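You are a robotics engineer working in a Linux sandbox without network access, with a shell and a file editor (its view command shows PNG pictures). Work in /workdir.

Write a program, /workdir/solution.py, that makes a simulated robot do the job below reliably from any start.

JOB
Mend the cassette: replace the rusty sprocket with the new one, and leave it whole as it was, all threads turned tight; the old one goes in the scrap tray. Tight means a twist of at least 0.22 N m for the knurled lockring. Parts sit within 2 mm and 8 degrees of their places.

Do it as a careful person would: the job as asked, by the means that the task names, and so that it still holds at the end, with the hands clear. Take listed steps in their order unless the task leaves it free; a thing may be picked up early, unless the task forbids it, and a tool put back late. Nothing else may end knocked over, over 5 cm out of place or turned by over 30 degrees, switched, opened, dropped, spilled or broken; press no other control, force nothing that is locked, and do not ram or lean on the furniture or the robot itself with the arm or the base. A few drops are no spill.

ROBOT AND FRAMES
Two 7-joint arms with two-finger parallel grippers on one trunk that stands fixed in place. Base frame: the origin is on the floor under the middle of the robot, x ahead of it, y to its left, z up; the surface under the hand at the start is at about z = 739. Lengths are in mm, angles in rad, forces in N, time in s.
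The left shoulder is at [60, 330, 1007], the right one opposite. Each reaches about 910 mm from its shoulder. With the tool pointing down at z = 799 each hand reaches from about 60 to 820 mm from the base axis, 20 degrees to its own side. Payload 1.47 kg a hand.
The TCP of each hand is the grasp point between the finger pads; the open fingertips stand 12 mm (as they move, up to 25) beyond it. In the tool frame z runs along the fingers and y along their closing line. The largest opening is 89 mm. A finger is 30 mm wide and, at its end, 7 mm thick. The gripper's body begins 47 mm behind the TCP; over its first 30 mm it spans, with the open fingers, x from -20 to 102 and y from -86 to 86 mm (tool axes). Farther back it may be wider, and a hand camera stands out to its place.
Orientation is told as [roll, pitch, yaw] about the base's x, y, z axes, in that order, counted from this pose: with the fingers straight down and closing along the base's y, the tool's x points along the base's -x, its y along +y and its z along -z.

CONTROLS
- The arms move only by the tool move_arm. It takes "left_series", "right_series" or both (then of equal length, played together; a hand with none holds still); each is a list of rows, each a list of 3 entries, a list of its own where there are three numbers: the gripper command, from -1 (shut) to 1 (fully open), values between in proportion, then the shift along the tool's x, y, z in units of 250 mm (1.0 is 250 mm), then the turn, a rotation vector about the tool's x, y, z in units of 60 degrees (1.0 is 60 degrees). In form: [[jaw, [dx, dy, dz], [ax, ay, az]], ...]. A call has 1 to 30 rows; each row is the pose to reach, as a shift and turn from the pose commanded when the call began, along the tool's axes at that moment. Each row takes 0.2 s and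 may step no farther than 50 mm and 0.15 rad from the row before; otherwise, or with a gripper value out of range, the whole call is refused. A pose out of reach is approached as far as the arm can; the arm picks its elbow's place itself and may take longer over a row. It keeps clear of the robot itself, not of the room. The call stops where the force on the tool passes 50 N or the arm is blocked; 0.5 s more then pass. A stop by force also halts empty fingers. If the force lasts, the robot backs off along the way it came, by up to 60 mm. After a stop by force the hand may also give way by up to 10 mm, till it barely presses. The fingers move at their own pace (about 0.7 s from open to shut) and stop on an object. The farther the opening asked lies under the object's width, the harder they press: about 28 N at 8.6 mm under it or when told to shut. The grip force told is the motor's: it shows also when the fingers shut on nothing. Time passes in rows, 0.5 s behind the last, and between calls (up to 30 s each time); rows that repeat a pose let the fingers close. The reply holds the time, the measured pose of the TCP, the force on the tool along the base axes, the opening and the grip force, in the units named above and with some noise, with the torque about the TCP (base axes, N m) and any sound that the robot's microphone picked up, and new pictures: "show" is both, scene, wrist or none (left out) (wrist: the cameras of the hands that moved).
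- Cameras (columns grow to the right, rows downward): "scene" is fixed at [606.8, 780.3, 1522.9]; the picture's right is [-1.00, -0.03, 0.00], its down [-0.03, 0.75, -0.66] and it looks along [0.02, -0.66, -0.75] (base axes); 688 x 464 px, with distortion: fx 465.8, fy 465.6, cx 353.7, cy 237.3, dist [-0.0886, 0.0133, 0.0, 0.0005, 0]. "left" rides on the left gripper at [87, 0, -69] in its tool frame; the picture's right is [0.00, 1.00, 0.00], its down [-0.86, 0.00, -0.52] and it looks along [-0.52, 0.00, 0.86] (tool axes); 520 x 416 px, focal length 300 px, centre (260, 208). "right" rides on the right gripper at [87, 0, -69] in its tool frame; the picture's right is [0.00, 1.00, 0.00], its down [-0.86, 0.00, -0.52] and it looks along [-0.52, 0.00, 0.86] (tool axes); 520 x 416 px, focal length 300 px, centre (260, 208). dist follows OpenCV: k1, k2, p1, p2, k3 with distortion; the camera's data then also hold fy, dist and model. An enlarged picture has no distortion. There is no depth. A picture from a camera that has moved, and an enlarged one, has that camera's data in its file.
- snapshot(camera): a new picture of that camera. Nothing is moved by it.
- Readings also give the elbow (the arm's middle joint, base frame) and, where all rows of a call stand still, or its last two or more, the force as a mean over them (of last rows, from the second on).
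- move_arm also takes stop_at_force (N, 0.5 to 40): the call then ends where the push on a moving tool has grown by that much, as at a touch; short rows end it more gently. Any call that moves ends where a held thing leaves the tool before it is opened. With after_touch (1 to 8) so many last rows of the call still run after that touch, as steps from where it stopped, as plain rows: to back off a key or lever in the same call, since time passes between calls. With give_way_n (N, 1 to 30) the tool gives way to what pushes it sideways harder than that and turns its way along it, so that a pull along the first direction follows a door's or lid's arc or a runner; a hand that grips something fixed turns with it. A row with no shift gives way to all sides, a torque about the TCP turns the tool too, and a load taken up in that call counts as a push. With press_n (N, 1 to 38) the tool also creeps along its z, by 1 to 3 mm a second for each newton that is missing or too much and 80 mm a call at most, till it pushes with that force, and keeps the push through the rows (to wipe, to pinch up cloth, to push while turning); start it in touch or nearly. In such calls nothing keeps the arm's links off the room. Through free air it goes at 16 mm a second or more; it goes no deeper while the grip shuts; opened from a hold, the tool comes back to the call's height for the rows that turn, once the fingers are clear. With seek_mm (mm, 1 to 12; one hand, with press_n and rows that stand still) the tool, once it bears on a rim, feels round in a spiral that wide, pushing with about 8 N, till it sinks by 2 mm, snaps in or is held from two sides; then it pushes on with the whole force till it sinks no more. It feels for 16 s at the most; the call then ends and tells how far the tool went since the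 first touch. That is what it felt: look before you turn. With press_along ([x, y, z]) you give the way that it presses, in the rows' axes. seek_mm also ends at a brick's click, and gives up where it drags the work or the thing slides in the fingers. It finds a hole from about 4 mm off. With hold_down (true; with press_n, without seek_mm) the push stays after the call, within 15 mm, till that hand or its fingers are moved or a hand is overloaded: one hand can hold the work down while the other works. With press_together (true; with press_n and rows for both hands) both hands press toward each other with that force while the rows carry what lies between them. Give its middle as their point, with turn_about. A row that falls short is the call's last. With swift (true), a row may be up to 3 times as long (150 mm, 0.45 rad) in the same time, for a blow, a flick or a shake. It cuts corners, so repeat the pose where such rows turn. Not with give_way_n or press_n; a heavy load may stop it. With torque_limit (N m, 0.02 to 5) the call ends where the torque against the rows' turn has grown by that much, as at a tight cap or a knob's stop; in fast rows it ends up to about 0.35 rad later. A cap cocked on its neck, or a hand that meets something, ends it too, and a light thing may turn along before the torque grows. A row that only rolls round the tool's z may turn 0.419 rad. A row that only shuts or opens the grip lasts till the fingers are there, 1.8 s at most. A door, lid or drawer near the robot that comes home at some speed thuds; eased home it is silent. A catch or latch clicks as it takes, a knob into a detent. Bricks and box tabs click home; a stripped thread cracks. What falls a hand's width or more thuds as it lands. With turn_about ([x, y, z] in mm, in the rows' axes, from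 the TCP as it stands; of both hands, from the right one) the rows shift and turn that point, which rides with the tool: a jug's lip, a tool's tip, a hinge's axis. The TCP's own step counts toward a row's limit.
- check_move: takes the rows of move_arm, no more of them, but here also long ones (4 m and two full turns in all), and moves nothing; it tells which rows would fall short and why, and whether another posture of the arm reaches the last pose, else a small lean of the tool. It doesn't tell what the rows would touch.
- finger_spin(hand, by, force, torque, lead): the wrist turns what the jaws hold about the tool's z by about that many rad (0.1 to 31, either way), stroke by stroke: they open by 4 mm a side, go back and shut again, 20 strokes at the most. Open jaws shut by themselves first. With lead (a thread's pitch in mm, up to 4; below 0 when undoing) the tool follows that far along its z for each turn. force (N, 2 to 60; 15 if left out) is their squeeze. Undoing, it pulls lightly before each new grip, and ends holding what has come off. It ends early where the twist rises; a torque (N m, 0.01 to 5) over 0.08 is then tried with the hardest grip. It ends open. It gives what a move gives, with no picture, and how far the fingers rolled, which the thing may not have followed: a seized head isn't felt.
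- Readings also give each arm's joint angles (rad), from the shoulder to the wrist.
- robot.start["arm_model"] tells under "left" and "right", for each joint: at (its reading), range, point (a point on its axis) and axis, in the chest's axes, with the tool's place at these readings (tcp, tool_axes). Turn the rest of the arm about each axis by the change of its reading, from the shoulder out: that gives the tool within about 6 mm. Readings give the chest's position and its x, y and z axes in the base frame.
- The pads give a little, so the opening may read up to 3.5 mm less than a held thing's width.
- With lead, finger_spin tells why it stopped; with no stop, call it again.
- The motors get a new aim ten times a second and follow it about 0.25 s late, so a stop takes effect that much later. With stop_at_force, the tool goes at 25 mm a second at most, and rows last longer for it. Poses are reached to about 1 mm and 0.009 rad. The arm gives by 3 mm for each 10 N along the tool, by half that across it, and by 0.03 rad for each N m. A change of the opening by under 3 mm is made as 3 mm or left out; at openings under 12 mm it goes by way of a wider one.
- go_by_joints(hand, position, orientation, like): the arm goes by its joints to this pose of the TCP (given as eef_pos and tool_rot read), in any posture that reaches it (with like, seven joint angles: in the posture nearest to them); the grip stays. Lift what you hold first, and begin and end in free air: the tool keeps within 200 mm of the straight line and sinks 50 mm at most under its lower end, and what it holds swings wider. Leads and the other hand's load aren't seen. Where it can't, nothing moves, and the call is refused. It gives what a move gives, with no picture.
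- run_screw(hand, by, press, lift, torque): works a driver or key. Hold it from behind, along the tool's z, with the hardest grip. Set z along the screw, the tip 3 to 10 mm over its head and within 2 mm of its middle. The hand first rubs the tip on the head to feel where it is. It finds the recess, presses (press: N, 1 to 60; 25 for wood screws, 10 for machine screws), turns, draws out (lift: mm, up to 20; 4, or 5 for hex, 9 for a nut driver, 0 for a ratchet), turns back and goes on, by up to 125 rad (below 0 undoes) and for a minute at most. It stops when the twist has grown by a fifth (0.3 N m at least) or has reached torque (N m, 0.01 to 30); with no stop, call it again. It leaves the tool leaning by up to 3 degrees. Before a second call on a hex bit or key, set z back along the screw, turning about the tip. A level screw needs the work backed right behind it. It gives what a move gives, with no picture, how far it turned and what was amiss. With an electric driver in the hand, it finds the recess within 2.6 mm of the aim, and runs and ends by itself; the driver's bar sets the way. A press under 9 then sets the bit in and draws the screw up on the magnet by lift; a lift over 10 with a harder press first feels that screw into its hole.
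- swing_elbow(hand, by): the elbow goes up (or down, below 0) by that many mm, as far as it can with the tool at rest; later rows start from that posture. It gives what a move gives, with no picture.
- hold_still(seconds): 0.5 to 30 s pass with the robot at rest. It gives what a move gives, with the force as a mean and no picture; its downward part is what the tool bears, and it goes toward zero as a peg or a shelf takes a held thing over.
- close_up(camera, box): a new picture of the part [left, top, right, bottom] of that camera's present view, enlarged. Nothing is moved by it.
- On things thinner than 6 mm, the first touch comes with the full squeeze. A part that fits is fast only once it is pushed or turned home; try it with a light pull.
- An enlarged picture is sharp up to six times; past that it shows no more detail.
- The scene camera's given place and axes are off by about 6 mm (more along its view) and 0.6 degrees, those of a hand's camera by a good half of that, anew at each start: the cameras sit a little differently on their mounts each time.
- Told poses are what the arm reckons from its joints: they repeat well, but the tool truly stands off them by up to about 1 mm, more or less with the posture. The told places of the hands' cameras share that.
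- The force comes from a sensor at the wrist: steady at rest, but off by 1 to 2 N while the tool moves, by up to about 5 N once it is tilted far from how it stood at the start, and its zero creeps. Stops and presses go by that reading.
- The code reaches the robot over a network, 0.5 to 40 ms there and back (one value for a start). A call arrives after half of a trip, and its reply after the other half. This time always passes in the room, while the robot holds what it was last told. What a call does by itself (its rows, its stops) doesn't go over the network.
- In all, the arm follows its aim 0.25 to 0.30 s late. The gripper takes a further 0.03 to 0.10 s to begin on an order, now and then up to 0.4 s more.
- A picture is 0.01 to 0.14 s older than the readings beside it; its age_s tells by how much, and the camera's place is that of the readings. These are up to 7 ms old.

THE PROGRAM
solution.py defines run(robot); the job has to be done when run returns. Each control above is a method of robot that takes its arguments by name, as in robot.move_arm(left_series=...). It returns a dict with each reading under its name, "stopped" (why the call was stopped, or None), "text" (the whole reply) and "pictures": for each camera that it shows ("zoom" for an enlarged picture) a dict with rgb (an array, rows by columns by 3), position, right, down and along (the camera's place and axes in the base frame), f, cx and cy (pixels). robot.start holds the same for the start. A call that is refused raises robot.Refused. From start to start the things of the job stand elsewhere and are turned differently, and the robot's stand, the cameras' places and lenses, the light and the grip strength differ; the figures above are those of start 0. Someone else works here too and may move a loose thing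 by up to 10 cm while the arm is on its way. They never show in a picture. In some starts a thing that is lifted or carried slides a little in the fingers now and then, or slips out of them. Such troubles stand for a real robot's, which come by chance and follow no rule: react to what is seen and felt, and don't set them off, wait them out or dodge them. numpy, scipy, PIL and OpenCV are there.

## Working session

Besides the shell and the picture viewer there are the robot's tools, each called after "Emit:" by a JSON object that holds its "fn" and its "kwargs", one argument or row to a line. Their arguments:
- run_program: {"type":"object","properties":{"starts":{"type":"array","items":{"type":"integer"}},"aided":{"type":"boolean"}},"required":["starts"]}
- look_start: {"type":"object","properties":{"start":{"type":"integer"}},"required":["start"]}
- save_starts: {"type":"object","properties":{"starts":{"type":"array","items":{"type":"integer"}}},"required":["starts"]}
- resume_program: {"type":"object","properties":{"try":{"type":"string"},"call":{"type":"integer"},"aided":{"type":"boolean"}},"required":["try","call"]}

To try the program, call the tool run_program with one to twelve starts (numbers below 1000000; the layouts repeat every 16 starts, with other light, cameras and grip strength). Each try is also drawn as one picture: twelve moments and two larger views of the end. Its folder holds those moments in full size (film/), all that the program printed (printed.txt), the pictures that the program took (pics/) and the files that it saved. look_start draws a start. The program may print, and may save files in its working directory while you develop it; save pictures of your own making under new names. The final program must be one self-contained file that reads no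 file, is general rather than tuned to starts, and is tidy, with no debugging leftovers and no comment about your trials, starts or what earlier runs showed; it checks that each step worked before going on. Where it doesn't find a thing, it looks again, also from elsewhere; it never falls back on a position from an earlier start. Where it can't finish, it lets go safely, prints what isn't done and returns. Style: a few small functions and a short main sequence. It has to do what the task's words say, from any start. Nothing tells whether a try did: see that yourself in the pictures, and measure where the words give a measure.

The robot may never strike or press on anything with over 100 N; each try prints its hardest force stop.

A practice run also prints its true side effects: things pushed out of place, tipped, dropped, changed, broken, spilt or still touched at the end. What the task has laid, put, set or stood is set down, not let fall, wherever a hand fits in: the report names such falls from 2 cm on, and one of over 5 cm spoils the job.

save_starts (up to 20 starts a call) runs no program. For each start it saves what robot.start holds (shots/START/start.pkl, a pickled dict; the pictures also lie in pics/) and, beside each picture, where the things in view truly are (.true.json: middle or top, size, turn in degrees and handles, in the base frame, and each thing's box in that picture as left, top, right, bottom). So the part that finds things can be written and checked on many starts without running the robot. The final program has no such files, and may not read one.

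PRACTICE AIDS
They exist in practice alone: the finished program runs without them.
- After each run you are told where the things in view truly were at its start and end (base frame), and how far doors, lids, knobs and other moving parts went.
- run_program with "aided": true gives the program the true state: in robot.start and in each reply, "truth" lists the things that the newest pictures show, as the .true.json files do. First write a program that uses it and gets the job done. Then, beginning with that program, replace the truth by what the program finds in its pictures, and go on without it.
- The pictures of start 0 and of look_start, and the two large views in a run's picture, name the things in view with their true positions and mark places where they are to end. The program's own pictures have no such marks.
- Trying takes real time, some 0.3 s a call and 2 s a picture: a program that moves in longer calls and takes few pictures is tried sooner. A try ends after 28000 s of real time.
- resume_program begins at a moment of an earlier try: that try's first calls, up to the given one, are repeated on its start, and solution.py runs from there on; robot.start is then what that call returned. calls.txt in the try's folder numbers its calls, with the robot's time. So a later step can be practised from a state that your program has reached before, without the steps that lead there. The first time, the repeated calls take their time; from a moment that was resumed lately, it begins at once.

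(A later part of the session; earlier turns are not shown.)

```bash
cd /workdir && wc -l src/*.py && cat src/a_head.py src/b_shapes.py src/c_vision.py
```

```text
   76 src/a_head.py
   73 src/b_shapes.py
  203 src/c_vision.py
  148 src/d_arm.py
  305 src/e_job.py
  433 src/f_hand.py
   43 src/x_survey.py
   24 src/z_dbg.py
 1305 total
"""Mend the cassette: swap the rusty sprocket for the new one and tighten the lockring again.

The left arm does the job. Its hand camera finds each part by fitting the part's edges to a
picture; heights are checked by touch. Lengths are in mm, angles in rad, forces in N.
"""
from contextlib import suppress
from dataclasses import dataclass
from functools import partial
from itertools import islice, product

import cv2
import numpy as np
from scipy.optimize import least_squares
from scipy.spatial.transform import Rotation

DEG = np.pi / 180
UP = np.array([0.0, 0.0, 1.0])
FINGERS_DOWN = np.diag([-1.0, 1.0, -1.0])


class Trouble(Exception):
    """A step did not work."""


# ---------------------------------------------------------------- geometry

def turn(vector):
    return Rotation.from_rotvec(vector).as_matrix()


def wrap(angle, period=2 * np.pi):
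    return (angle + period / 2) % period - period / 2


def heading(angle):
    return np.stack([np.cos(angle), np.sin(angle), np.zeros_like(angle)], -1)


def bearing(vector):
    return np.arctan2(vector[1], vector[0])


@dataclass
class Pose:
    p: np.ndarray
    R: np.ndarray

    def __matmul__(self, other):
        return Pose(self.p + self.R @ other.p, self.R @ other.R)

    def inverse(self):
        return Pose(-self.R.T @ self.p, self.R.T)

    def apply(self, points):
        return self.p + points @ self.R.T

    def moved(self, shift, rotation=(0, 0, 0)):
        return Pose(self.p + shift, turn(rotation) @ self.R)

    @property
    def yaw(self):
        return np.arctan2(-self.R[0, 1], self.R[1, 1])

    @property
    def tilt(self):
        return np.arccos(min(1.0, abs(self.R[2, 2])))


def level(position, yaw=0.0):
    return Pose(np.array(position, float), turn(yaw * UP))


def downward(position, yaw, pitch=0.0):
    return Pose(np.array(position, float), turn(yaw * UP) @ turn([0, pitch, 0]) @ FINGERS_DOWN)


# ---------------------------------------------------------------- shapes
# Nominal sizes; the common scale of the parts is measured at each start.

ANGLES = np.arange(0, 360, 0.25) * DEG
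MARK_ANGLE = 12.5 * DEG         # of the yellow mark, from the tooth gap that is a sprocket's x axis
SPROCKET, SPACER, LOCKRING = 1.7, 3.22, 10.0        # thicknesses
PITCH = SPROCKET + SPACER
BASE_TOP, FIRST_SEAT, LOCKRING_SEAT, SPLINE_TOP, NOSE_TOP = 17.8, 81.66, 90.3, 93.2, 96.0       # over the table
SOUND_TOOTH = ([0, 0.1, 0.15, 0.25, 0.385, 0.5, 0.615, 0.75, 0.85, 0.9],           # shares of a tooth's period
               [-3.75, -3.45, -3.05, -1.45, 1.5, 2.0, 1.5, -1.45, -3.05, -3.45])   # heights over the chain line
WORN_TOOTH = ([0.07, 0.17, 0.27, 0.37, 0.44, 0.45, 0.49, 0.57, 0.65, 0.77, 0.87, 0.97],
              [-3.9, -3.7, -3.25, -2.45, -1.2, 1.6, 2.0, 1.7, 0.15, -1.75, -2.95, -3.65])


class Plate:
    """A flat body between two heights, with its outer and inner radius at each of ANGLES."""

    def __init__(self, outer, inner, bottom, thickness, spacing=0.8):
        self.outer, self.inner = outer + 0 * ANGLES, inner + 0 * ANGLES
        self.bottom, self.top = bottom, bottom + thickness
        rims = [self.trace(radius, spacing) for radius in (self.outer, self.inner) if radius.any()]
        self.points, self.tangents = (np.vstack(column) for column in zip(*rims))

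    @staticmethod
    def trace(radius, spacing):
        points = heading(ANGLES) * radius[:, None]
        steps = (np.roll(points, -1, 0) - np.roll(points, 1, 0)) / 2
        lengths = np.linalg.norm(steps, axis=1)
        picked = np.unique(np.cumsum(lengths) // spacing, return_index=True)[1]
        return points[picked], (steps / lengths[:, None])[picked]

    def hides(self, points, eye):
        hidden = np.zeros(len(points), bool)
        for z in np.linspace(self.bottom, self.top, 4):
            cut = points + (eye - points) * (z - points[:, 2:]) / (eye[2] - points[:, 2:])
            radius = np.hypot(cut[:, 0], cut[:, 1])
            index = np.round(np.arctan2(cut[:, 1], cut[:, 0]) / ANGLES[1]).astype(int)
            hidden |= (z > points[:, 2] + 0.1) & (radius < self.outer[index]) & (radius >= self.inner[index])
        return hidden


def sprocket(teeth, bottom=0.0, overturned=False, tooth=SOUND_TOOTH):
    angles = -ANGLES if overturned else ANGLES
    outer = 6.35 / np.sin(np.pi / teeth) + np.interp(angles * teeth / (2 * np.pi), *tooth, period=1)
    groove = (abs(wrap(angles - 27.5 * DEG, 40 * DEG)) < 10 * DEG) & (abs(wrap(angles - MARK_ANGLE)) > 15 * DEG)
    return [Plate(outer, np.where(groove, 17.55, 16.6) * (bottom == 0), bottom, SPROCKET)]


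def spacer(bottom=0.0, overturned=False):
    return [Plate(20.82, 17.6 * (bottom == 0), bottom + 0.35, SPACER - 0.7)]


def lockring(bottom=0.0, overturned=False):
    if overturned:
        return [Plate(20.25, 17.3, bottom + 0.2, 6.8), Plate(14.5, 11.9, bottom + 0.2, 9.6)]
    return [Plate(14.5, 11.9, bottom + 0.4, 3.4), Plate(20.25, 11.9, bottom + 3.8, 6.0)]


def bare_stand():
    base = 1 / np.maximum(np.abs(np.cos(ANGLES)) / 69.6, np.abs(np.sin(ANGLES)) / 59.6)
    plates = [Plate(base, 0, 0, BASE_TOP, 1.5), Plate(16.1, 14.9, FIRST_SEAT, NOSE_TOP - FIRST_SEAT)]
    for row, teeth in enumerate((16, 18, 21, 24), 1):
        plates += sprocket(teeth, FIRST_SEAT - row * PITCH)
    return plates + spacer(FIRST_SEAT - SPACER)


def visible_edges(shape, eye):
    points = np.vstack([plate.points + z * UP for plate in shape for z in (plate.bottom, plate.top)])
    tangents = np.vstack([plate.tangents for plate in shape for _ in range(2)])
    seen = ~np.any([plate.hides(points, eye) for plate in shape], axis=0)
    return points[seen], tangents[seen]


# ---------------------------------------------------------------- vision

def sample(image, uv):
    uv = (uv - 0.5).astype(np.float32)
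    return cv2.remap(image, uv[..., 0], uv[..., 1], cv2.INTER_LINEAR, borderMode=cv2.BORDER_REPLICATE)


def edge_field(image):
    """The direction of the edges as cosine and sine of the doubled angle, fading out where there is none."""
    gx, gy = (cv2.Scharr(image, cv2.CV_32F, *order) for order in ((1, 0), (0, 1)))
    xx, yy, xy = ((a * b).sum(2) for a, b in ((gx, gx), (gy, gy), (gx, gy)))
    noise = 8 * np.percentile((xx + yy)[xx + yy > 0], 25) + 0.003
    return np.dstack([yy - xx, -2 * xy]) / (xx + yy + np.float32(noise))[..., None]


class View:
    """A picture of the hand camera, with the camera's true pose and the scale of the parts."""

    def __init__(self, picture, mount, scale):
        self.told = Pose(np.array(picture["position"], float),
                         np.column_stack([picture["right"], picture["down"], picture["along"]]))
        self.camera, self.scale = self.told @ mount, scale
        self.f, self.centre = picture["f"], np.array([picture["cx"], picture["cy"]])
        self.image = np.log(cv2.GaussianBlur(np.float32(picture["rgb"]), (0, 0), 1.0) + 20)
        self.field = edge_field(self.image)
        self.heeded = np.ones(self.image.shape[:2], np.float32)

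    def project(self, points, camera=None):
        local = (camera or self.camera).inverse().apply(points)
        return self.centre + self.f * local[..., :2] / np.maximum(local[..., 2:], 1)

    def shows(self, uv):
        return np.all((uv > 2) & (uv < np.array(self.image.shape[1::-1]) - 2), -1)

    def pixel_size(self, position):
        return self.camera.inverse().apply(position)[2] / self.f

    def nearer(self, pose, share):
        return pose.moved(share * (self.camera.p - pose.p))

    def flatten(self, plane, half, cell):
        """The picture laid onto a plane, and which of its cells the picture covers."""
        steps = np.arange(-half, half + 1) * cell
        x, y = np.meshgrid(steps, steps)
        uv = self.project(plane.apply(np.dstack([x, y, 0 * x])))
        blur = max(0.5 * cell / self.pixel_size(plane.p), 0.3)
        return sample(cv2.GaussianBlur(self.image, (0, 0), blur), uv), self.shows(uv) & (sample(self.heeded, uv) > 0.5)

    def edges(self, shape, pose):
        points, tangents = visible_edges(shape, pose.inverse().apply(self.camera.p) / self.scale)
        return points * self.scale, tangents

    def search(self, shape, guess, radius, turns=(0.0,), cell=0.35):
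        """The best score and pose of the shape, shifted in the plane of the guess and turned in it."""
        size = max(plate.outer.max() for plate in shape) * self.scale
        plane = guess @ level(max(plate.top for plate in shape) * self.scale * UP)
        cell = max(cell, 0.7 * self.pixel_size(plane.p), (radius + size) / 350)
        half, reach = int((size + 12) / cell), int(radius / cell)
        flat, covered = self.flatten(plane, half + reach, cell)
        field = edge_field(flat) * covered[..., None]
        eye, results = plane.inverse().apply(self.camera.p), []
        for angle in turns:
            pose = guess @ level((0, 0, 0), angle)
            points, tangents = self.edges(shape, pose)
            points = (plane.inverse() @ pose).apply(points)
            cells = np.round((eye + (points - eye) * eye[2] / (eye[2] - points[:, 2:])) / cell).astype(int)
            inside = np.abs(cells).max(1) <= half
            doubled = heading(2 * (np.arctan2(tangents[:, 1], tangents[:, 0]) + angle))
            template = np.zeros((2 * half + 1, 2 * half + 1, 2), np.float32)
            np.add.at(template, (half + cells[inside, 1], half + cells[inside, 0]), doubled[inside, :2])
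            _, score, _, (i, j) = cv2.minMaxLoc(cv2.matchTemplate(field, template / len(points), cv2.TM_CCORR))
            results.append((score, pose.moved(plane.R @ [(i - reach) * cell, (j - reach) * cell, 0])))
        score, pose = best(results)
        if radius > 5 and np.linalg.norm(pose.p - guess.p) > 2:
            return self.search(shape, pose, 5, cell=cell)       # the shape looks a little different from there
        return score, pose

    def outline(self, shape, pose):
        """The shape's edge points in view, their places in the picture and their directions there."""
        points, tangents = self.edges(shape, pose)
        uv = self.project(pose.apply(points))
        along = self.project(pose.apply(points + 0.1 * tangents)) - uv
        along /= np.linalg.norm(along, axis=1, keepdims=True)
        shown = self.shows(uv)
        return points[shown], uv[shown], along[shown]

    def ignore(self, shape, pose):
        """Leaves these edges out of later searches."""
        for u, v in self.outline(shape, pose)[1]:
            cv2.circle(self.heeded, (int(u), int(v)), 2, 0, -1)

    def colours(self, pose, radius, angles=ANGLES[::30], z=0.0):
        return sample(self.image, self.project(pose.apply((radius * heading(angles) + z * UP) * self.scale))[None])[0]

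    def match(self, shape, pose, reach):
        """Pairs each edge point with the nearest clear edge; gives the misfit as a function of the poses."""
        points, uv, along = self.outline(shape, pose)
        normals = along[:, ::-1] * [1, -1]
        offsets = np.linspace(-1, 1, 41) * max(2.0, reach / self.pixel_size(pose.apply(points.mean(0))))
        line = uv[:, None] + offsets[:, None] * normals[:, None]
        ahead, behind = (np.exp(sample(self.image, line + side * normals[:, None])) for side in (1, -1))
        contrast = np.linalg.norm((ahead - behind) / ahead.mean(1, keepdims=True), axis=2)
        peaks = contrast * (contrast >= cv2.dilate(contrast, np.ones((1, 7))))
        peaks[:, [0, -1]] = 0
        merit = peaks / (peaks + 0.06) * (1 - 0.5 * np.linspace(-1, 1, 41) ** 2)
        found = uv + offsets[merit.argmax(1), None] * normals
        weighted = normals * merit.max(1)[:, None]

        def misfit(at, camera=None, growth=1.0):
            return ((self.project(at.apply(points * growth), camera) - found) * weighted).sum(1)
        return misfit

    def refine(self, shape, pose, rise=0.05, tilt=0.0005):
        """Fits the pose to the edges; rise and tilt tell how far its height and lean may be off."""
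        spread = np.array([20, 20, rise, tilt, tilt, 0.1])
        x = np.zeros(6)

        def posed(x):
            return pose.moved(*np.split(x * spread, 2))
        for reach in (1.2, 0.8, 0.5, 0.4):
            misfit = self.match(shape, posed(x), reach)
            x = least_squares(lambda x: np.r_[soften(misfit(posed(x))), 3 * x], x, max_nfev=12).x
        return posed(x)

    def score(self, shape, pose):
        """How well the shape's edges show, from 0 to 1."""
        _, uv, along = self.outline(shape, pose)
        doubled = heading(2 * np.arctan2(along[:, 1], along[:, 0]))[:, :2]
        return (sample(self.field, uv[None])[0] * doubled).sum() / len(self.edges(shape, pose)[0])

    def locate(self, shape, guess, turns, thorough):
        """Scores and poses of a shape near the guess; if thorough, it may also lie higher, lower or aslant."""
        found = [self.search(shape, guess, 25, turns)]
        if thorough:
            leans = [0.25 * ring * heading(side * np.pi / 3 / ring) for ring in (1, 2, 3) for side in range(6 * ring)]
            for tilts, shares in (([0 * UP], np.arange(-0.12, 0.1, 0.03)), (leans, (-0.08, -0.04, 0, 0.04))):
                results = [self.search(shape, level(self.nearer(guess, share).p).moved(0, tilt), 28, turns[::2], 0.7)
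                           for tilt in tilts for share in shares]
                found += sorted(results, key=lambda result: -result[0])[:4]
        for _ in range(2):
            found = [(_, self.refine(shape, pose, rise=5, tilt=0.15)) for _, pose in found]
        return [(self.score(shape, pose), pose) for _, pose in found]


def best(results):
    return max(results, key=lambda result: result[0])


def soften(misfit):
    return misfit / np.sqrt(1 + np.abs(misfit) / 0.7)


def find_rectangle(view, z, colour):
    """The pose of the squarest hand-sized patch of this colour that shows whole at this height, or None."""
    plane, half, cell = level((*view.camera.p[:2], z)), 330, 1.5
    flat, covered = view.flatten(plane, half, cell)
    inner = cv2.erode(np.uint8(covered), np.ones((5, 5)))
    record, found = 0.85, None
    for threshold in np.arange(0.1, 1.3, 0.05):
        mask = cv2.morphologyEx(np.uint8(covered & (flat @ colour > threshold)), cv2.MORPH_OPEN, np.ones((3, 3)))
        for contour in cv2.findContours(mask, cv2.RETR_EXTERNAL, cv2.CHAIN_APPROX_SIMPLE)[0]:
            (i, j), (a, b), angle = cv2.minAreaRect(contour)
            if (95 < min(a, b) * cell and max(a, b) * cell < 175 and cv2.contourArea(contour) > 0.3 * a * b
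                    and inner[contour[..., 1], contour[..., 0]].all()):
                squareness = cv2.contourArea(cv2.convexHull(contour)) / (a * b)
                if squareness > record:
                    record = squareness
                    found = plane @ level(((i - half) * cell, (j - half) * cell, 0), (angle + 90 * (b > a)) * DEG)
    log('rectangle', record, found and found.p)  #dbg
    return found


def find_free_spot(view, wish, stand):
    """The place nearest to the wished one where the table is bare and the hand clears the stand."""
    half, cell = 130, 2.0
    flat, covered = view.flatten(level(wish), half, cell)
    rough = cv2.morphologyEx(cv2.GaussianBlur(flat, (0, 0), 0.7), cv2.MORPH_GRADIENT, np.ones((3, 3))).max(2) > 0.16
    room = cell * cv2.distanceTransform(np.uint8(covered & ~rough), cv2.DIST_L2, 5)
    y, x = np.mgrid[-half:half + 1, -half:half + 1] * cell
    distance = np.hypot(wish[0] + x - stand[0], wish[1] + y - stand[1])
    spot = np.argmax(10 * np.minimum(np.minimum(room, distance - 100), 62) - np.hypot(x, y))
    log('spot', x.flat[spot], y.flat[spot], room.flat[spot])  #dbg
    return wish + (x.flat[spot], y.flat[spot], 0)


def turn_to_mark(view, pose, teeth):
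    """The sprocket's pose turned by whole teeth to agree with its yellow mark; None if no mark shows."""
    angles = np.arange(teeth) * 2 * np.pi / teeth
    yellow = np.mean([view.colours(pose, radius, angles + MARK_ANGLE + side * DEG, SPROCKET)
                      for side in (-5, 0, 5) for radius in (18.0, 18.8, 19.5)], 0) @ [0.5, 0.5, -1]
    log('   mark', np.sort(yellow - np.median(yellow))[-2:], yellow.argmax())  #dbg
    return pose @ level((0, 0, 0), angles[yellow.argmax()]) if yellow.max() > np.median(yellow) + 0.25 else None


def turn_to_grooves(view, pose, plate, teeth):
    """The sprocket's pose turned by whole teeth to agree with the grooves in its bore."""
    rim, face = (view.colours(pose, radius, ANGLES, SPROCKET) for radius in (17.1, 18.6))
    unlike = np.minimum(np.linalg.norm(rim - face, axis=1), 0.3)
    fits = [unlike @ np.roll(plate.inner - plate.inner.mean(), tooth * len(ANGLES) // teeth) for tooth in range(teeth)]
    log('   grooves', np.sort(fits)[-3:], np.argmax(fits))  #dbg
    return pose @ level((0, 0, 0), 2 * np.pi * np.argmax(fits) / teeth)
```

```bash
cd /workdir && cat src/d_arm.py src/e_job.py
```

```text
# ---------------------------------------------------------------- arm

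SHOULDER = np.array([60.0, 330, 1007])
OPEN_POSTURE = [0, 0.4, 0, 1.3, 0, 1.3, -1.3]       # joint angles with room to all sides
STIFFNESS = np.array([2.7, 2.7, 1.4])               # N/mm, with the fingers down
PICTURE_CENTRE = np.array([260, 208])
HAND_CAMERA = Pose(np.array([87.0, 0, -69]), np.array([[0, -0.856, -0.517], [1, 0, 0], [0, -0.517, 0.856]]))


def tip_length(opening):
    """How far the fingertips stand beyond the TCP; they swing forward as they shut."""
    return np.sqrt(55 ** 2 - (opening / 2 - 9) ** 2) - 30.04


def hand_points(opening):
    """Points on the fingers, the gripper's body and the camera, in the tool's frame."""
    fingers = [(x, side * (opening / 2 + y), z) for x in (-15, 0, 15) for side in (-1, 1) for y in (0, 9)
               for z in np.linspace(tip_length(opening), -47, 12)]
    body = [(x, y, z) for x in (-20, 20) for y in range(-72, 73, 12) for z in (-47, -62, -77)]
    return np.array(fingers + body + [(x, y, -47) for x in range(30, 103, 12) for y in (-24, 0, 24)])


def reachable(tool):
    x, y, z = tool.apply(-247 * UP) - SHOULDER
    return np.hypot(np.hypot(x, y) - 76 * abs(tool.R[2, 2]), z) < 645


def within_reach(tool):
    while not reachable(tool):
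        tool = tool.moved(-2 * heading(bearing(tool.p - SHOULDER)))
    return tool


class Arm:
    """One arm with its camera, moved in the base frame."""

    def __init__(self, robot, side):
        self.robot, self.side = robot, side
        self.pause(0.5)
        self.aim, self.opening = self.pose, 89
        self.mount, self.scale = level((0, 0, 0)), 1.0

    def read(self, reply):
        position, rpy, self.width, self.force, self.torque = (
            np.array(reply[f"{self.side}_{name}"], float)
            for name in ("eef_pos", "tool_rot", "width", "wrist_force", "torque"))
        self.pose = Pose(position, Rotation.from_euler("xyz", rpy).as_matrix() @ FINGERS_DOWN)
        self.reply = reply  #dbg

    def pause(self, seconds):
        self.read(self.robot.hold_still(seconds=seconds))

    def follow(self, steps, **options):
        """Runs through shifts and turns in the tool's axes; tells whether it got to the end."""
        rows = [[self.opening / 44.5 - 1, list(shift / 250), list(rotation / (60 * DEG))] for shift, rotation in steps]
        reply = self.robot.move_arm(**{f"{self.side}_series": rows}, **options)
        self.read(reply)
        note(self, options)  #dbg
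        arrived = not reply["stopped"] and "out of reach" not in reply["text"]
        self.aim = self.aim @ Pose(steps[-1][0], turn(steps[-1][1]))
        if "press_n" in options:
            self.aim.p[2] = self.pose.p[2] - self.force[2] / STIFFNESS[2]
        if not arrived:
            self.aim = self.pose
        if "left the tool" in str(reply["stopped"]):
            raise Trouble("the part slipped out of the fingers")
        if "passed its limit" in str(reply["stopped"]):
            raise Trouble("the hand struck something")
        return arrived

    def move(self, goal, step=45, swing=0.14, rest=0, **options):
        """Moves the tool straight to the goal; tells whether it got there without a stop."""
        while True:
            way = self.aim.inverse() @ goal
            rotation = Rotation.from_matrix(way.R).as_rotvec()
            count = int(max(np.linalg.norm(way.p) / step, np.linalg.norm(rotation) / swing)) + 1
            shares = np.minimum(np.arange(1, count + rest + 1) / count, 1)[:30]
            arrived = self.follow([(way.p * share, rotation * share) for share in shares], **options)
            if shares[-1] == 1 or not arrived:
                return arrived

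    def unfold(self, goal):
        """Goes to the goal in a posture far from the ends of the joints, where the arm can."""
        rpy = Rotation.from_matrix(goal.R @ FINGERS_DOWN).as_euler("xyz")
        try:
            self.read(self.robot.go_by_joints(hand=self.side, position=list(goal.p), orientation=list(rpy),
                                              like=OPEN_POSTURE))
            note(self, 'by joints')  #dbg
            self.aim = self.pose
        except self.robot.Refused as refusal:
            print("No change of posture:", refusal)

    @property
    def holding(self):
        return self.opening == 0 and self.width > 1.5

    def lift(self, height, **options):
        return self.move(self.aim.moved(height * UP), **options)

    def advance(self, distance, **options):
        return self.move(self.aim @ level(distance * UP), **options)

    def spin(self, angle, swing=0.4, **options):
        """Rolls the wrist, anticlockwise as seen from above."""
        shares = np.linspace(0, 0.5, int(abs(angle) / 2 / swing) + 2)[1:]
        return all(self.follow([(0 * UP, -angle * share * UP) for share in shares], **options) for _ in range(2))

    def set_opening(self, opening):
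        self.opening = min(float(opening), 89)
        self.move(self.aim)

    def settle(self, goal, across=0.5, along=1.5):
        """Goes to the goal and corrects what the readings show to be left."""
        self.move(goal, step=25, rest=2)
        for gain in (0.9, 0.6, 0.8, 0.5, 0.7, 0.4):
            shift, rotation = goal.p - self.pose.p, Rotation.from_matrix(goal.R @ self.pose.R.T).as_rotvec()
            if np.all(np.abs(shift) <= (across, across, along)) and np.abs(rotation).max() < 0.6 * DEG:
                break
            self.move(self.aim.moved(gain * np.clip(shift, -4, 4), gain * rotation), rest=1)
        if np.linalg.norm(goal.p - self.pose.p) > 3:
            raise Trouble("the hand does not get to where it has to be")

    def touch_down(self, depth, force=3, step=1.0):
        """Sinks until the tool meets something; tells whether it did."""
        return not self.lift(-depth, step=step, stop_at_force=force)

    def feel_height(self, depth, push=1.2):
        """The height at which the fingertips bear on something."""
        if not self.touch_down(depth):
            raise Trouble("the fingers met nothing where a surface should be")
        self.lift(-push, rest=2)
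        log('   felt', self.pose.p[2] - tip_length(self.width), self.force)  #dbg
        return self.pose.p[2] - tip_length(self.width)

    def view(self, target=None, size=0):
        """A picture, enlarged to this half size round the target where one is given."""
        if target is None:
            picture = self.robot.snapshot(camera=self.side)["pictures"][self.side]
        else:
            x, y, z = (self.pose @ HAND_CAMERA @ self.mount).inverse().apply(target)
            half = np.clip(size * 300 / z / 208, 1 / 6, 1) * PICTURE_CENTRE
            middle = np.clip(PICTURE_CENTRE + 300 / z * np.array([x, y]), half, 2 * PICTURE_CENTRE - half)
            box = [int(round(value)) for value in (*(middle - half), *(middle + half))]
            picture = self.robot.close_up(camera=self.side, box=box)["pictures"]["zoom"]
        keep(self, picture)  #dbg
        return View(picture, self.mount, self.scale)


# ---------------------------------------------------------------- the bench and what is on it

WORK_YAW = 90 * DEG             # the wrist turns freely to both sides from here
YAW_RANGE = (25 * DEG, 315 * DEG)
GRIP_STEP = 22.5 * DEG          # parts sit squarely between the pads at these steps from their x axis
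STROKE = 14 * GRIP_STEP         # of the wrist on the lockring
TIGHT = 0.22                    # N m
LOOKOUTS = [(x, y) for x in (650, 400) for y in (-100, 100, 300, 500)]
COMMON_GROUND = (430, 0)        # in easy reach of both hands
HELPER_REST = downward((300, -400, 1100), 0)
RED = np.array([1.0, -1.0, 0.0])


@dataclass(eq=False)
class Part:
    name: str
    shape: object               # gives its plates for a height of its underside
    seat: float                 # the height of its underside on the hub
    width: float                # between the pads
    thickness: float
    reach: float                # of the fingertips below its underside, in a grip
    teeth: int = 0
    support: "Part" = None      # the ring on which a sprocket is parked, so that the pads get round its edge
    pose: Pose = None           # of the middle of its underside, where it was last known to be
    place: str = "hub"          # or "peg", "parked", "astray", "tray"
    overturned: bool = False
    tried: tuple = ()           # the wrist's yaws in grips that failed

    def plates(self):
        return self.shape(overturned=self.overturned)

    def faces(self):
        return [self.shape(overturned=side) for side in (False, True)[:1 if self.shape is spacer else 2]]

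    def turns(self, span=14.0):
        return np.arange(-span, span + 0.1, 2.8) * DEG if self.teeth else (0.0,)


def sprocket_part(name, teeth, tooth=SOUND_TOOTH, **more):
    return Part(f"{name} sprocket", partial(sprocket, teeth, tooth=tooth), FIRST_SEAT + (14 - teeth) * PITCH,
                2.9 + 4.02 * teeth, SPROCKET, 2.1, teeth, **more)


def spacer_part(name, row):
    return Part(f"{name} spacer", spacer, FIRST_SEAT + SPROCKET + row * PITCH, 40.6, SPACER, -0.2)


class Bench:
    """Knows where things are, and looks for them."""

    def __init__(self, robot):
        self.arm, self.helper = Arm(robot, "left"), Arm(robot, "right")
        self.lockring = Part("lockring", lockring, LOCKRING_SEAT, 39.9, LOCKRING, -4.8)
        lower, upper = spacer_part("lower", 0), spacer_part("upper", 1)
        self.rusty = sprocket_part("rusty", 14, WORN_TOOTH)
        self.new = sprocket_part("new", 14, support=lower, place="peg")
        self.above = [lower, sprocket_part("13 tooth", 13, support=upper),
                      upper, sprocket_part("12 tooth", 12, support=self.lockring), self.lockring]
        self.parts = [self.rusty, self.new] + self.above
        self.stand, self.tray = level((600, 150, 739)), None
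        self.held = None        # the pose of the carried part in the tool's frame

    def height(self, nominal):
        return self.stand.p[2] + nominal * self.arm.scale

    def on_axis(self, nominal):
        return self.stand.moved(nominal * self.arm.scale * UP)

    def off_axis(self, position):
        return np.linalg.norm((position - self.stand.p)[:2])

    def ground_under(self, position):
        return self.on_axis(SPLINE_TOP) if self.off_axis(position) < 30 else level((*position[:2], self.height(9)))

    def cassette(self):
        return bare_stand() + [plate for part in self.parts if part.place == "hub" for plate in part.shape(part.seat)]

    def travel(self, goal):
        """Takes the tool to the goal over the top of everything."""
        arm, clear = self.arm, self.height(100) + 45
        yaws = np.array([arm.aim.yaw, goal.yaw]) % (2 * np.pi)
        if np.linalg.norm((goal.p - arm.aim.p)[:2]) > 40 or np.ptp(yaws) > 1:
            if arm.aim.p[2] < clear - 5:
                arm.lift(clear - arm.aim.p[2])
            above = within_reach(goal.moved(max(clear - goal.p[2], 0) * UP))
            if np.ptp(yaws) > 2.7:
                arm.move(within_reach(downward((arm.aim.p + above.p) / 2, yaws.mean())))
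            if not arm.move(above):
                arm.unfold(above)
        arm.move(goal, rest=2)
        if np.linalg.norm(arm.aim.p - arm.pose.p) > 2.5:
            arm.aim = arm.pose

    def lookout(self, spot):
        tool = downward((0, 0, 0), WORK_YAW, 24 * DEG)
        return within_reach(tool.moved((*spot[:2], self.height(0) + 340) - tool.apply(HAND_CAMERA.p)))

    def lookouts(self, near):
        """Pictures of the table from above, the nearest to this place first."""
        for spot in [near] + sorted(LOOKOUTS, key=lambda spot: np.linalg.norm((spot - near[:2]) * (2, 1))):
            self.travel(self.lookout(spot))
            yield self.arm.view()

    def free_spot(self, wish=None):
        wish = self.stand.p - 115 * heading(bearing(self.stand.p)) if wish is None else np.r_[wish, self.height(0)]
        return find_free_spot(next(self.lookouts(wish)), wish, self.stand.p)

    def find_tray(self):
        for view in self.lookouts((self.tray or self.stand).p):
            tray = find_rectangle(view, self.height(0) + 28, RED)
            if tray:
                self.tray = level((*tray.p[:2], self.height(0) + 4))
                return
        raise Trouble("the scrap tray is nowhere to be seen")

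    def find_stand(self):
        """Finds the cassette by its largest sprocket, and then which way round it stands."""
        shape, largest = self.cassette(), sprocket(24, FIRST_SEAT - 4 * PITCH)
        for view in self.lookouts(self.stand.p):
            score, pose = best(view.search(largest, level((*view.camera.p[:2], self.height(rise))), 170,
                                           np.arange(0, 15, 3) * DEG) for rise in range(-30, 21, 10))
            if score < 0.25:
                continue
            view = self.arm.view(pose.p + 60 * UP, 85)
            _, pose = best(view.search(largest, view.nearer(pose, share / 100), 8) for share in range(-4, 5))
            pose = view.refine(largest, pose, rise=20)
            turned = [pose @ level((0, 0, 0), tooth * 15 * DEG) for tooth in range(24)]
            score, pose = best((view.score(shape, pose), pose) for pose in turned)
            log('find_stand', _, np.sort([view.score(shape, p) for p in turned])[-3:], pose.p, pose.yaw / DEG)  #dbg
            if score > 0.3:
                self.stand = level((*pose.p[:2], self.height(0)), pose.yaw)
                return
        raise Trouble("the stand is nowhere to be seen")

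    def sight_stand(self, yaw, rises=(0,)):
        """Hovers over the hub and measures where it stands now; gives the picture and the fitted pose."""
        shape = self.cassette()
        for _ in range(3):
            self.travel(within_reach(downward(self.on_axis(NOSE_TOP).p + 65 * UP, yaw)))
            view = self.arm.view(self.on_axis(70).p, 58)
            _, pose = best(view.search(shape, self.stand.moved(rise * UP), 25, (-0.04, 0, 0.04)) for rise in rises)
            pose = view.refine(shape, pose, rise=0.05 + np.ptp(rises))
            log('stand', _, view.score(shape, pose), pose.p, pose.yaw / DEG)  #dbg
            if view.score(shape, pose) > 0.3:
                self.stand = level((*pose.p[:2], self.height(0)), pose.yaw)
                return view, pose
            self.find_stand()
        raise Trouble("the cassette does not show clearly")

    def calibrate(self, shots):
        """Finds how the camera sits on the hand from pictures taken while the wrist turned over the hub."""
        def posed(x):
            return self.stand.moved((x[0], x[1], 0), x[2] * DEG * UP), Pose(x[3:6], turn(x[6:] * DEG))

        def misfits(x):
            stand, mount = posed(x)
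            return np.concatenate([soften(misfit(stand, view.told @ mount, self.arm.scale)) for view, misfit in shots]
                                  + [100 * HAND_CAMERA.R[2:] @ x[6:]])
        x = least_squares(misfits, np.zeros(9)).x
        log('calibrated', x, np.abs(misfits(x)).mean(), self.arm.scale * 100)  #dbg
        if np.abs(misfits(x)).mean() > 1:
            raise Trouble("the pictures of the cassette do not agree")
        self.stand, self.arm.mount = posed(x)

    def survey(self):
        """Finds the things, and measures the table's height, the parts' scale and the camera's mount."""
        arm, shots = self.arm, []
        arm.scale, arm.opening = 1.0, 89
        arm.unfold(downward((550, 200, 1020), WORK_YAW))
        self.find_stand()
        self.travel(downward(self.free_spot() + 45 * UP, WORK_YAW))
        table = self.stand.p[2] = arm.feel_height(65)
        for yaw in (10, 130, 250, 90):
            view, seen = self.sight_stand(yaw * DEG, range(-20, 13, 4))
            shots.append((view, view.match(self.cassette(), seen, 0.5)))
        arm.scale = (view.camera.p[2] - table) / (view.camera.p[2] - seen.p[2])
        self.calibrate(shots)
        arm.set_opening(45 * arm.scale)
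        arm.settle(downward(self.on_axis(NOSE_TOP).p + 33 * UP, WORK_YAW))
        scale = (arm.feel_height(22) - table) / SPLINE_TOP
        arm.lift(15)
        if abs(scale - arm.scale) > 0.05:
            raise Trouble("the cassette is not as high as it looks")
        arm.scale, arm.opening = scale, 89
        self.calibrate(shots)

    def crowding(self, points):
        """How near these points come to the cassette, the stand's base, the table and the parked parts."""
        x, y, z = self.stand.inverse().apply(points).T / self.arm.scale
        radius = np.hypot(x, y)
        solids = [[(114.5 - radius - z) / 1.4, z - 60, NOSE_TOP - z], [70 - abs(x), 60 - abs(y), BASE_TOP - z], [-z]]
        solids += [[30 - np.hypot(*(points - part.pose.p).T[:2]), 10 - z]
                   for part in self.parts if part.place == "parked"]
        return sum(max(np.min(depths, 0).max() + 4, 0) for depths in solids)

    def wrist_yaw(self, part):
        """Keeps the wrist near its middle, and the camera away from the stand beside a fallen part."""
        if part.place != "astray":
            twist = wrap(part.pose.yaw - self.stand.yaw) * bool(part.teeth)
            yaw = max(WORK_YAW + twist / 2.5, 35 * DEG + max(twist, 0))
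            return yaw + wrap(part.pose.yaw - yaw, GRIP_STEP)
        beside = 12 < self.off_axis(part.pose.p) < 170
        return np.clip(bearing(self.stand.p - part.pose.p) % (2 * np.pi), *YAW_RANGE) if beside else WORK_YAW

    def sight(self, part):
        """Hovers over where a loose part is thought to be and measures its pose; tells whether it is there."""
        for _ in range(3):
            before, yaw = part.pose.p, self.wrist_yaw(part)
            high = part.place == "astray" or self.off_axis(before) < 150
            z = max(before[2] + 68, self.height(100) + 45 if high else 0)
            self.travel(within_reach(downward((*before[:2], z), yaw) @ level((-30 if self.held else 0, 0, 0))))
            view = self.arm.view(before, 48)
            if not (part.place != "astray" and self.recognise(view, part, False) or self.recognise(view, part, True)):
                return False
            if np.linalg.norm(part.pose.p - before) < 12 and abs(self.wrist_yaw(part) - yaw) < 1:
                break
        return True

    def can_rest(self, view, part, pose):
        """Whether the part would lie on the cassette, or on something low where the camera can see it."""
        off_axis, z = self.off_axis(pose.p), pose.p[2]
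        if off_axis < 45 and z > self.height(part.seat - max(off_axis - 9, 3)):
            return True
        in_line = view.nearer(pose, (self.height(70) - z) / (view.camera.p[2] - z))
        lowest = z - part.width / 2 * np.sin(pose.tilt)
        return self.off_axis(in_line.p) > 30 and self.height(-5) < lowest < self.height(23)

    def credible(self, view, part, pose):
        """Whether the part can lie there, has its own colour and is not another one of its kind."""
        face, around = (np.median(view.colours(pose, radius, z=part.thickness), 0)
                        for radius in (21 if part.teeth else 19.2, part.width / 2 + 8))
        if part.teeth:
            coloured = (face @ RED > 0.33) == (part is self.rusty)
        else:       # the empty pegs look like rings, but have the colour of their board
            coloured = self.off_axis(pose.p) < 130 or np.std(face - around) > 0.05 or np.mean(around - face) > 0.4
        taken = any(other is not part and bool(other.teeth) == bool(part.teeth) and other.place in ("parked", "peg")
                    and other.pose and np.linalg.norm((other.pose.p - pose.p)[:2]) < 10 for other in self.parts)
        return coloured and not taken and self.can_rest(view, part, pose)

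    def recognise(self, view, part, thorough):
        """Looks for a part round its supposed pose, and notes how it lies; tells whether it is there."""
        doubt = 0 if part.teeth else 0.25       # a level ring looks much like one that leans the other way
        fits = [best((score * (1 - doubt * pose.tilt) * self.credible(view, part, pose), pose)
                     for score, pose in view.locate(shape, part.pose, part.turns(), thorough))
                for shape in part.faces()]
        overturned = part.shape is lockring and fits[1][0] > 0.85 * fits[0][0]
        score, pose = fits[1] if overturned else best(fits)
        log('sight', part.name, score, pose.p, pose.p - part.pose.p, pose.yaw / DEG, pose.tilt / DEG, np.median(view.colours(pose, 21, z=part.thickness), 0) @ RED, thorough, np.array([fit[0] for fit in fits]))  #dbg
        if score < (0.47 if thorough else 0.58):
            return False
        if part.teeth:
            marked = turn_to_mark(view, pose, part.teeth)
            pose, overturned = marked or turn_to_grooves(view, pose, part.faces()[1][0], part.teeth), not marked
        part.pose, part.overturned = pose if pose.tilt > 3 * DEG else level(pose.p, pose.yaw), overturned
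        return True

    def resting_places(self, view):
        """The ways in which a part may lie, each as a pose and how far it may be shifted from it."""
        places = [(level((view.camera.p[0] + x, view.camera.p[1] + y, self.height(z))), 95)
                  for x in (-90, 90) for y in (-90, 90) for z in (2, 16)]
        on_hub, on_teeth, against_base = (1, 0, 94, 0, 18), (16, 25, 85, 0.75, 10), (4, 80, 9, 0.45, 70)
        for count, radius, z, lean, shift in (on_hub, on_teeth, against_base):
            pose = level(np.array([radius, 0, z]) * self.arm.scale).moved(0, (0, lean, 0))
            places += [(self.stand @ level((0, 0, 0), 2 * np.pi * side / count) @ pose, shift) for side in range(count)]
        return places

    def likely_poses(self, view, part):
        places = self.resting_places(view)[:8 if part.place == "peg" else None]
        for _ in range(12):
            score, part.pose, shape = best((*view.search(shape, pose, shift, part.turns()[::2]), shape)
                                           for pose, shift in places for shape in part.faces())
            log('scan', score, part.pose.p, part.pose.tilt / DEG)  #dbg
            if score < (0.3 if part.teeth else 0.36):
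                return
            view.ignore(shape, part.pose)
            if self.credible(view, part, part.pose):
                yield part.pose

    def scan(self, part):
        return any(self.sight(part) for view in self.lookouts((part.pose or self.stand).p)
                   for _ in islice(self.likely_poses(view, part), 3))

    def whereabouts(self, part, last):
        position, flat = part.pose.p, part.pose.tilt < 5 * DEG
        if part is self.rusty and np.linalg.norm((position - self.tray.p) * (1, 1, 2)) < 60:
            return "tray"
        if part is self.new and flat and self.off_axis(position) > 130 and position[2] > self.height(11):
            return "peg"
        if part.place == "parked" and flat and not part.overturned and np.linalg.norm(position - last.p) < 8:
            return "parked"
        return "astray"

    def find(self, part):
        """Looks for a part where it was last, then all over the table."""
        last = part.pose
        if part.place == "hub":
            self.sight_stand(WORK_YAW)
            part.pose = self.on_axis(part.seat)
        elif last and self.sight(part) or self.scan(part):
            part.place = self.whereabouts(part, last)
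        else:
            part.pose, part.place = last, "astray"
            raise Trouble(f"the {part.name} is nowhere to be seen")
```

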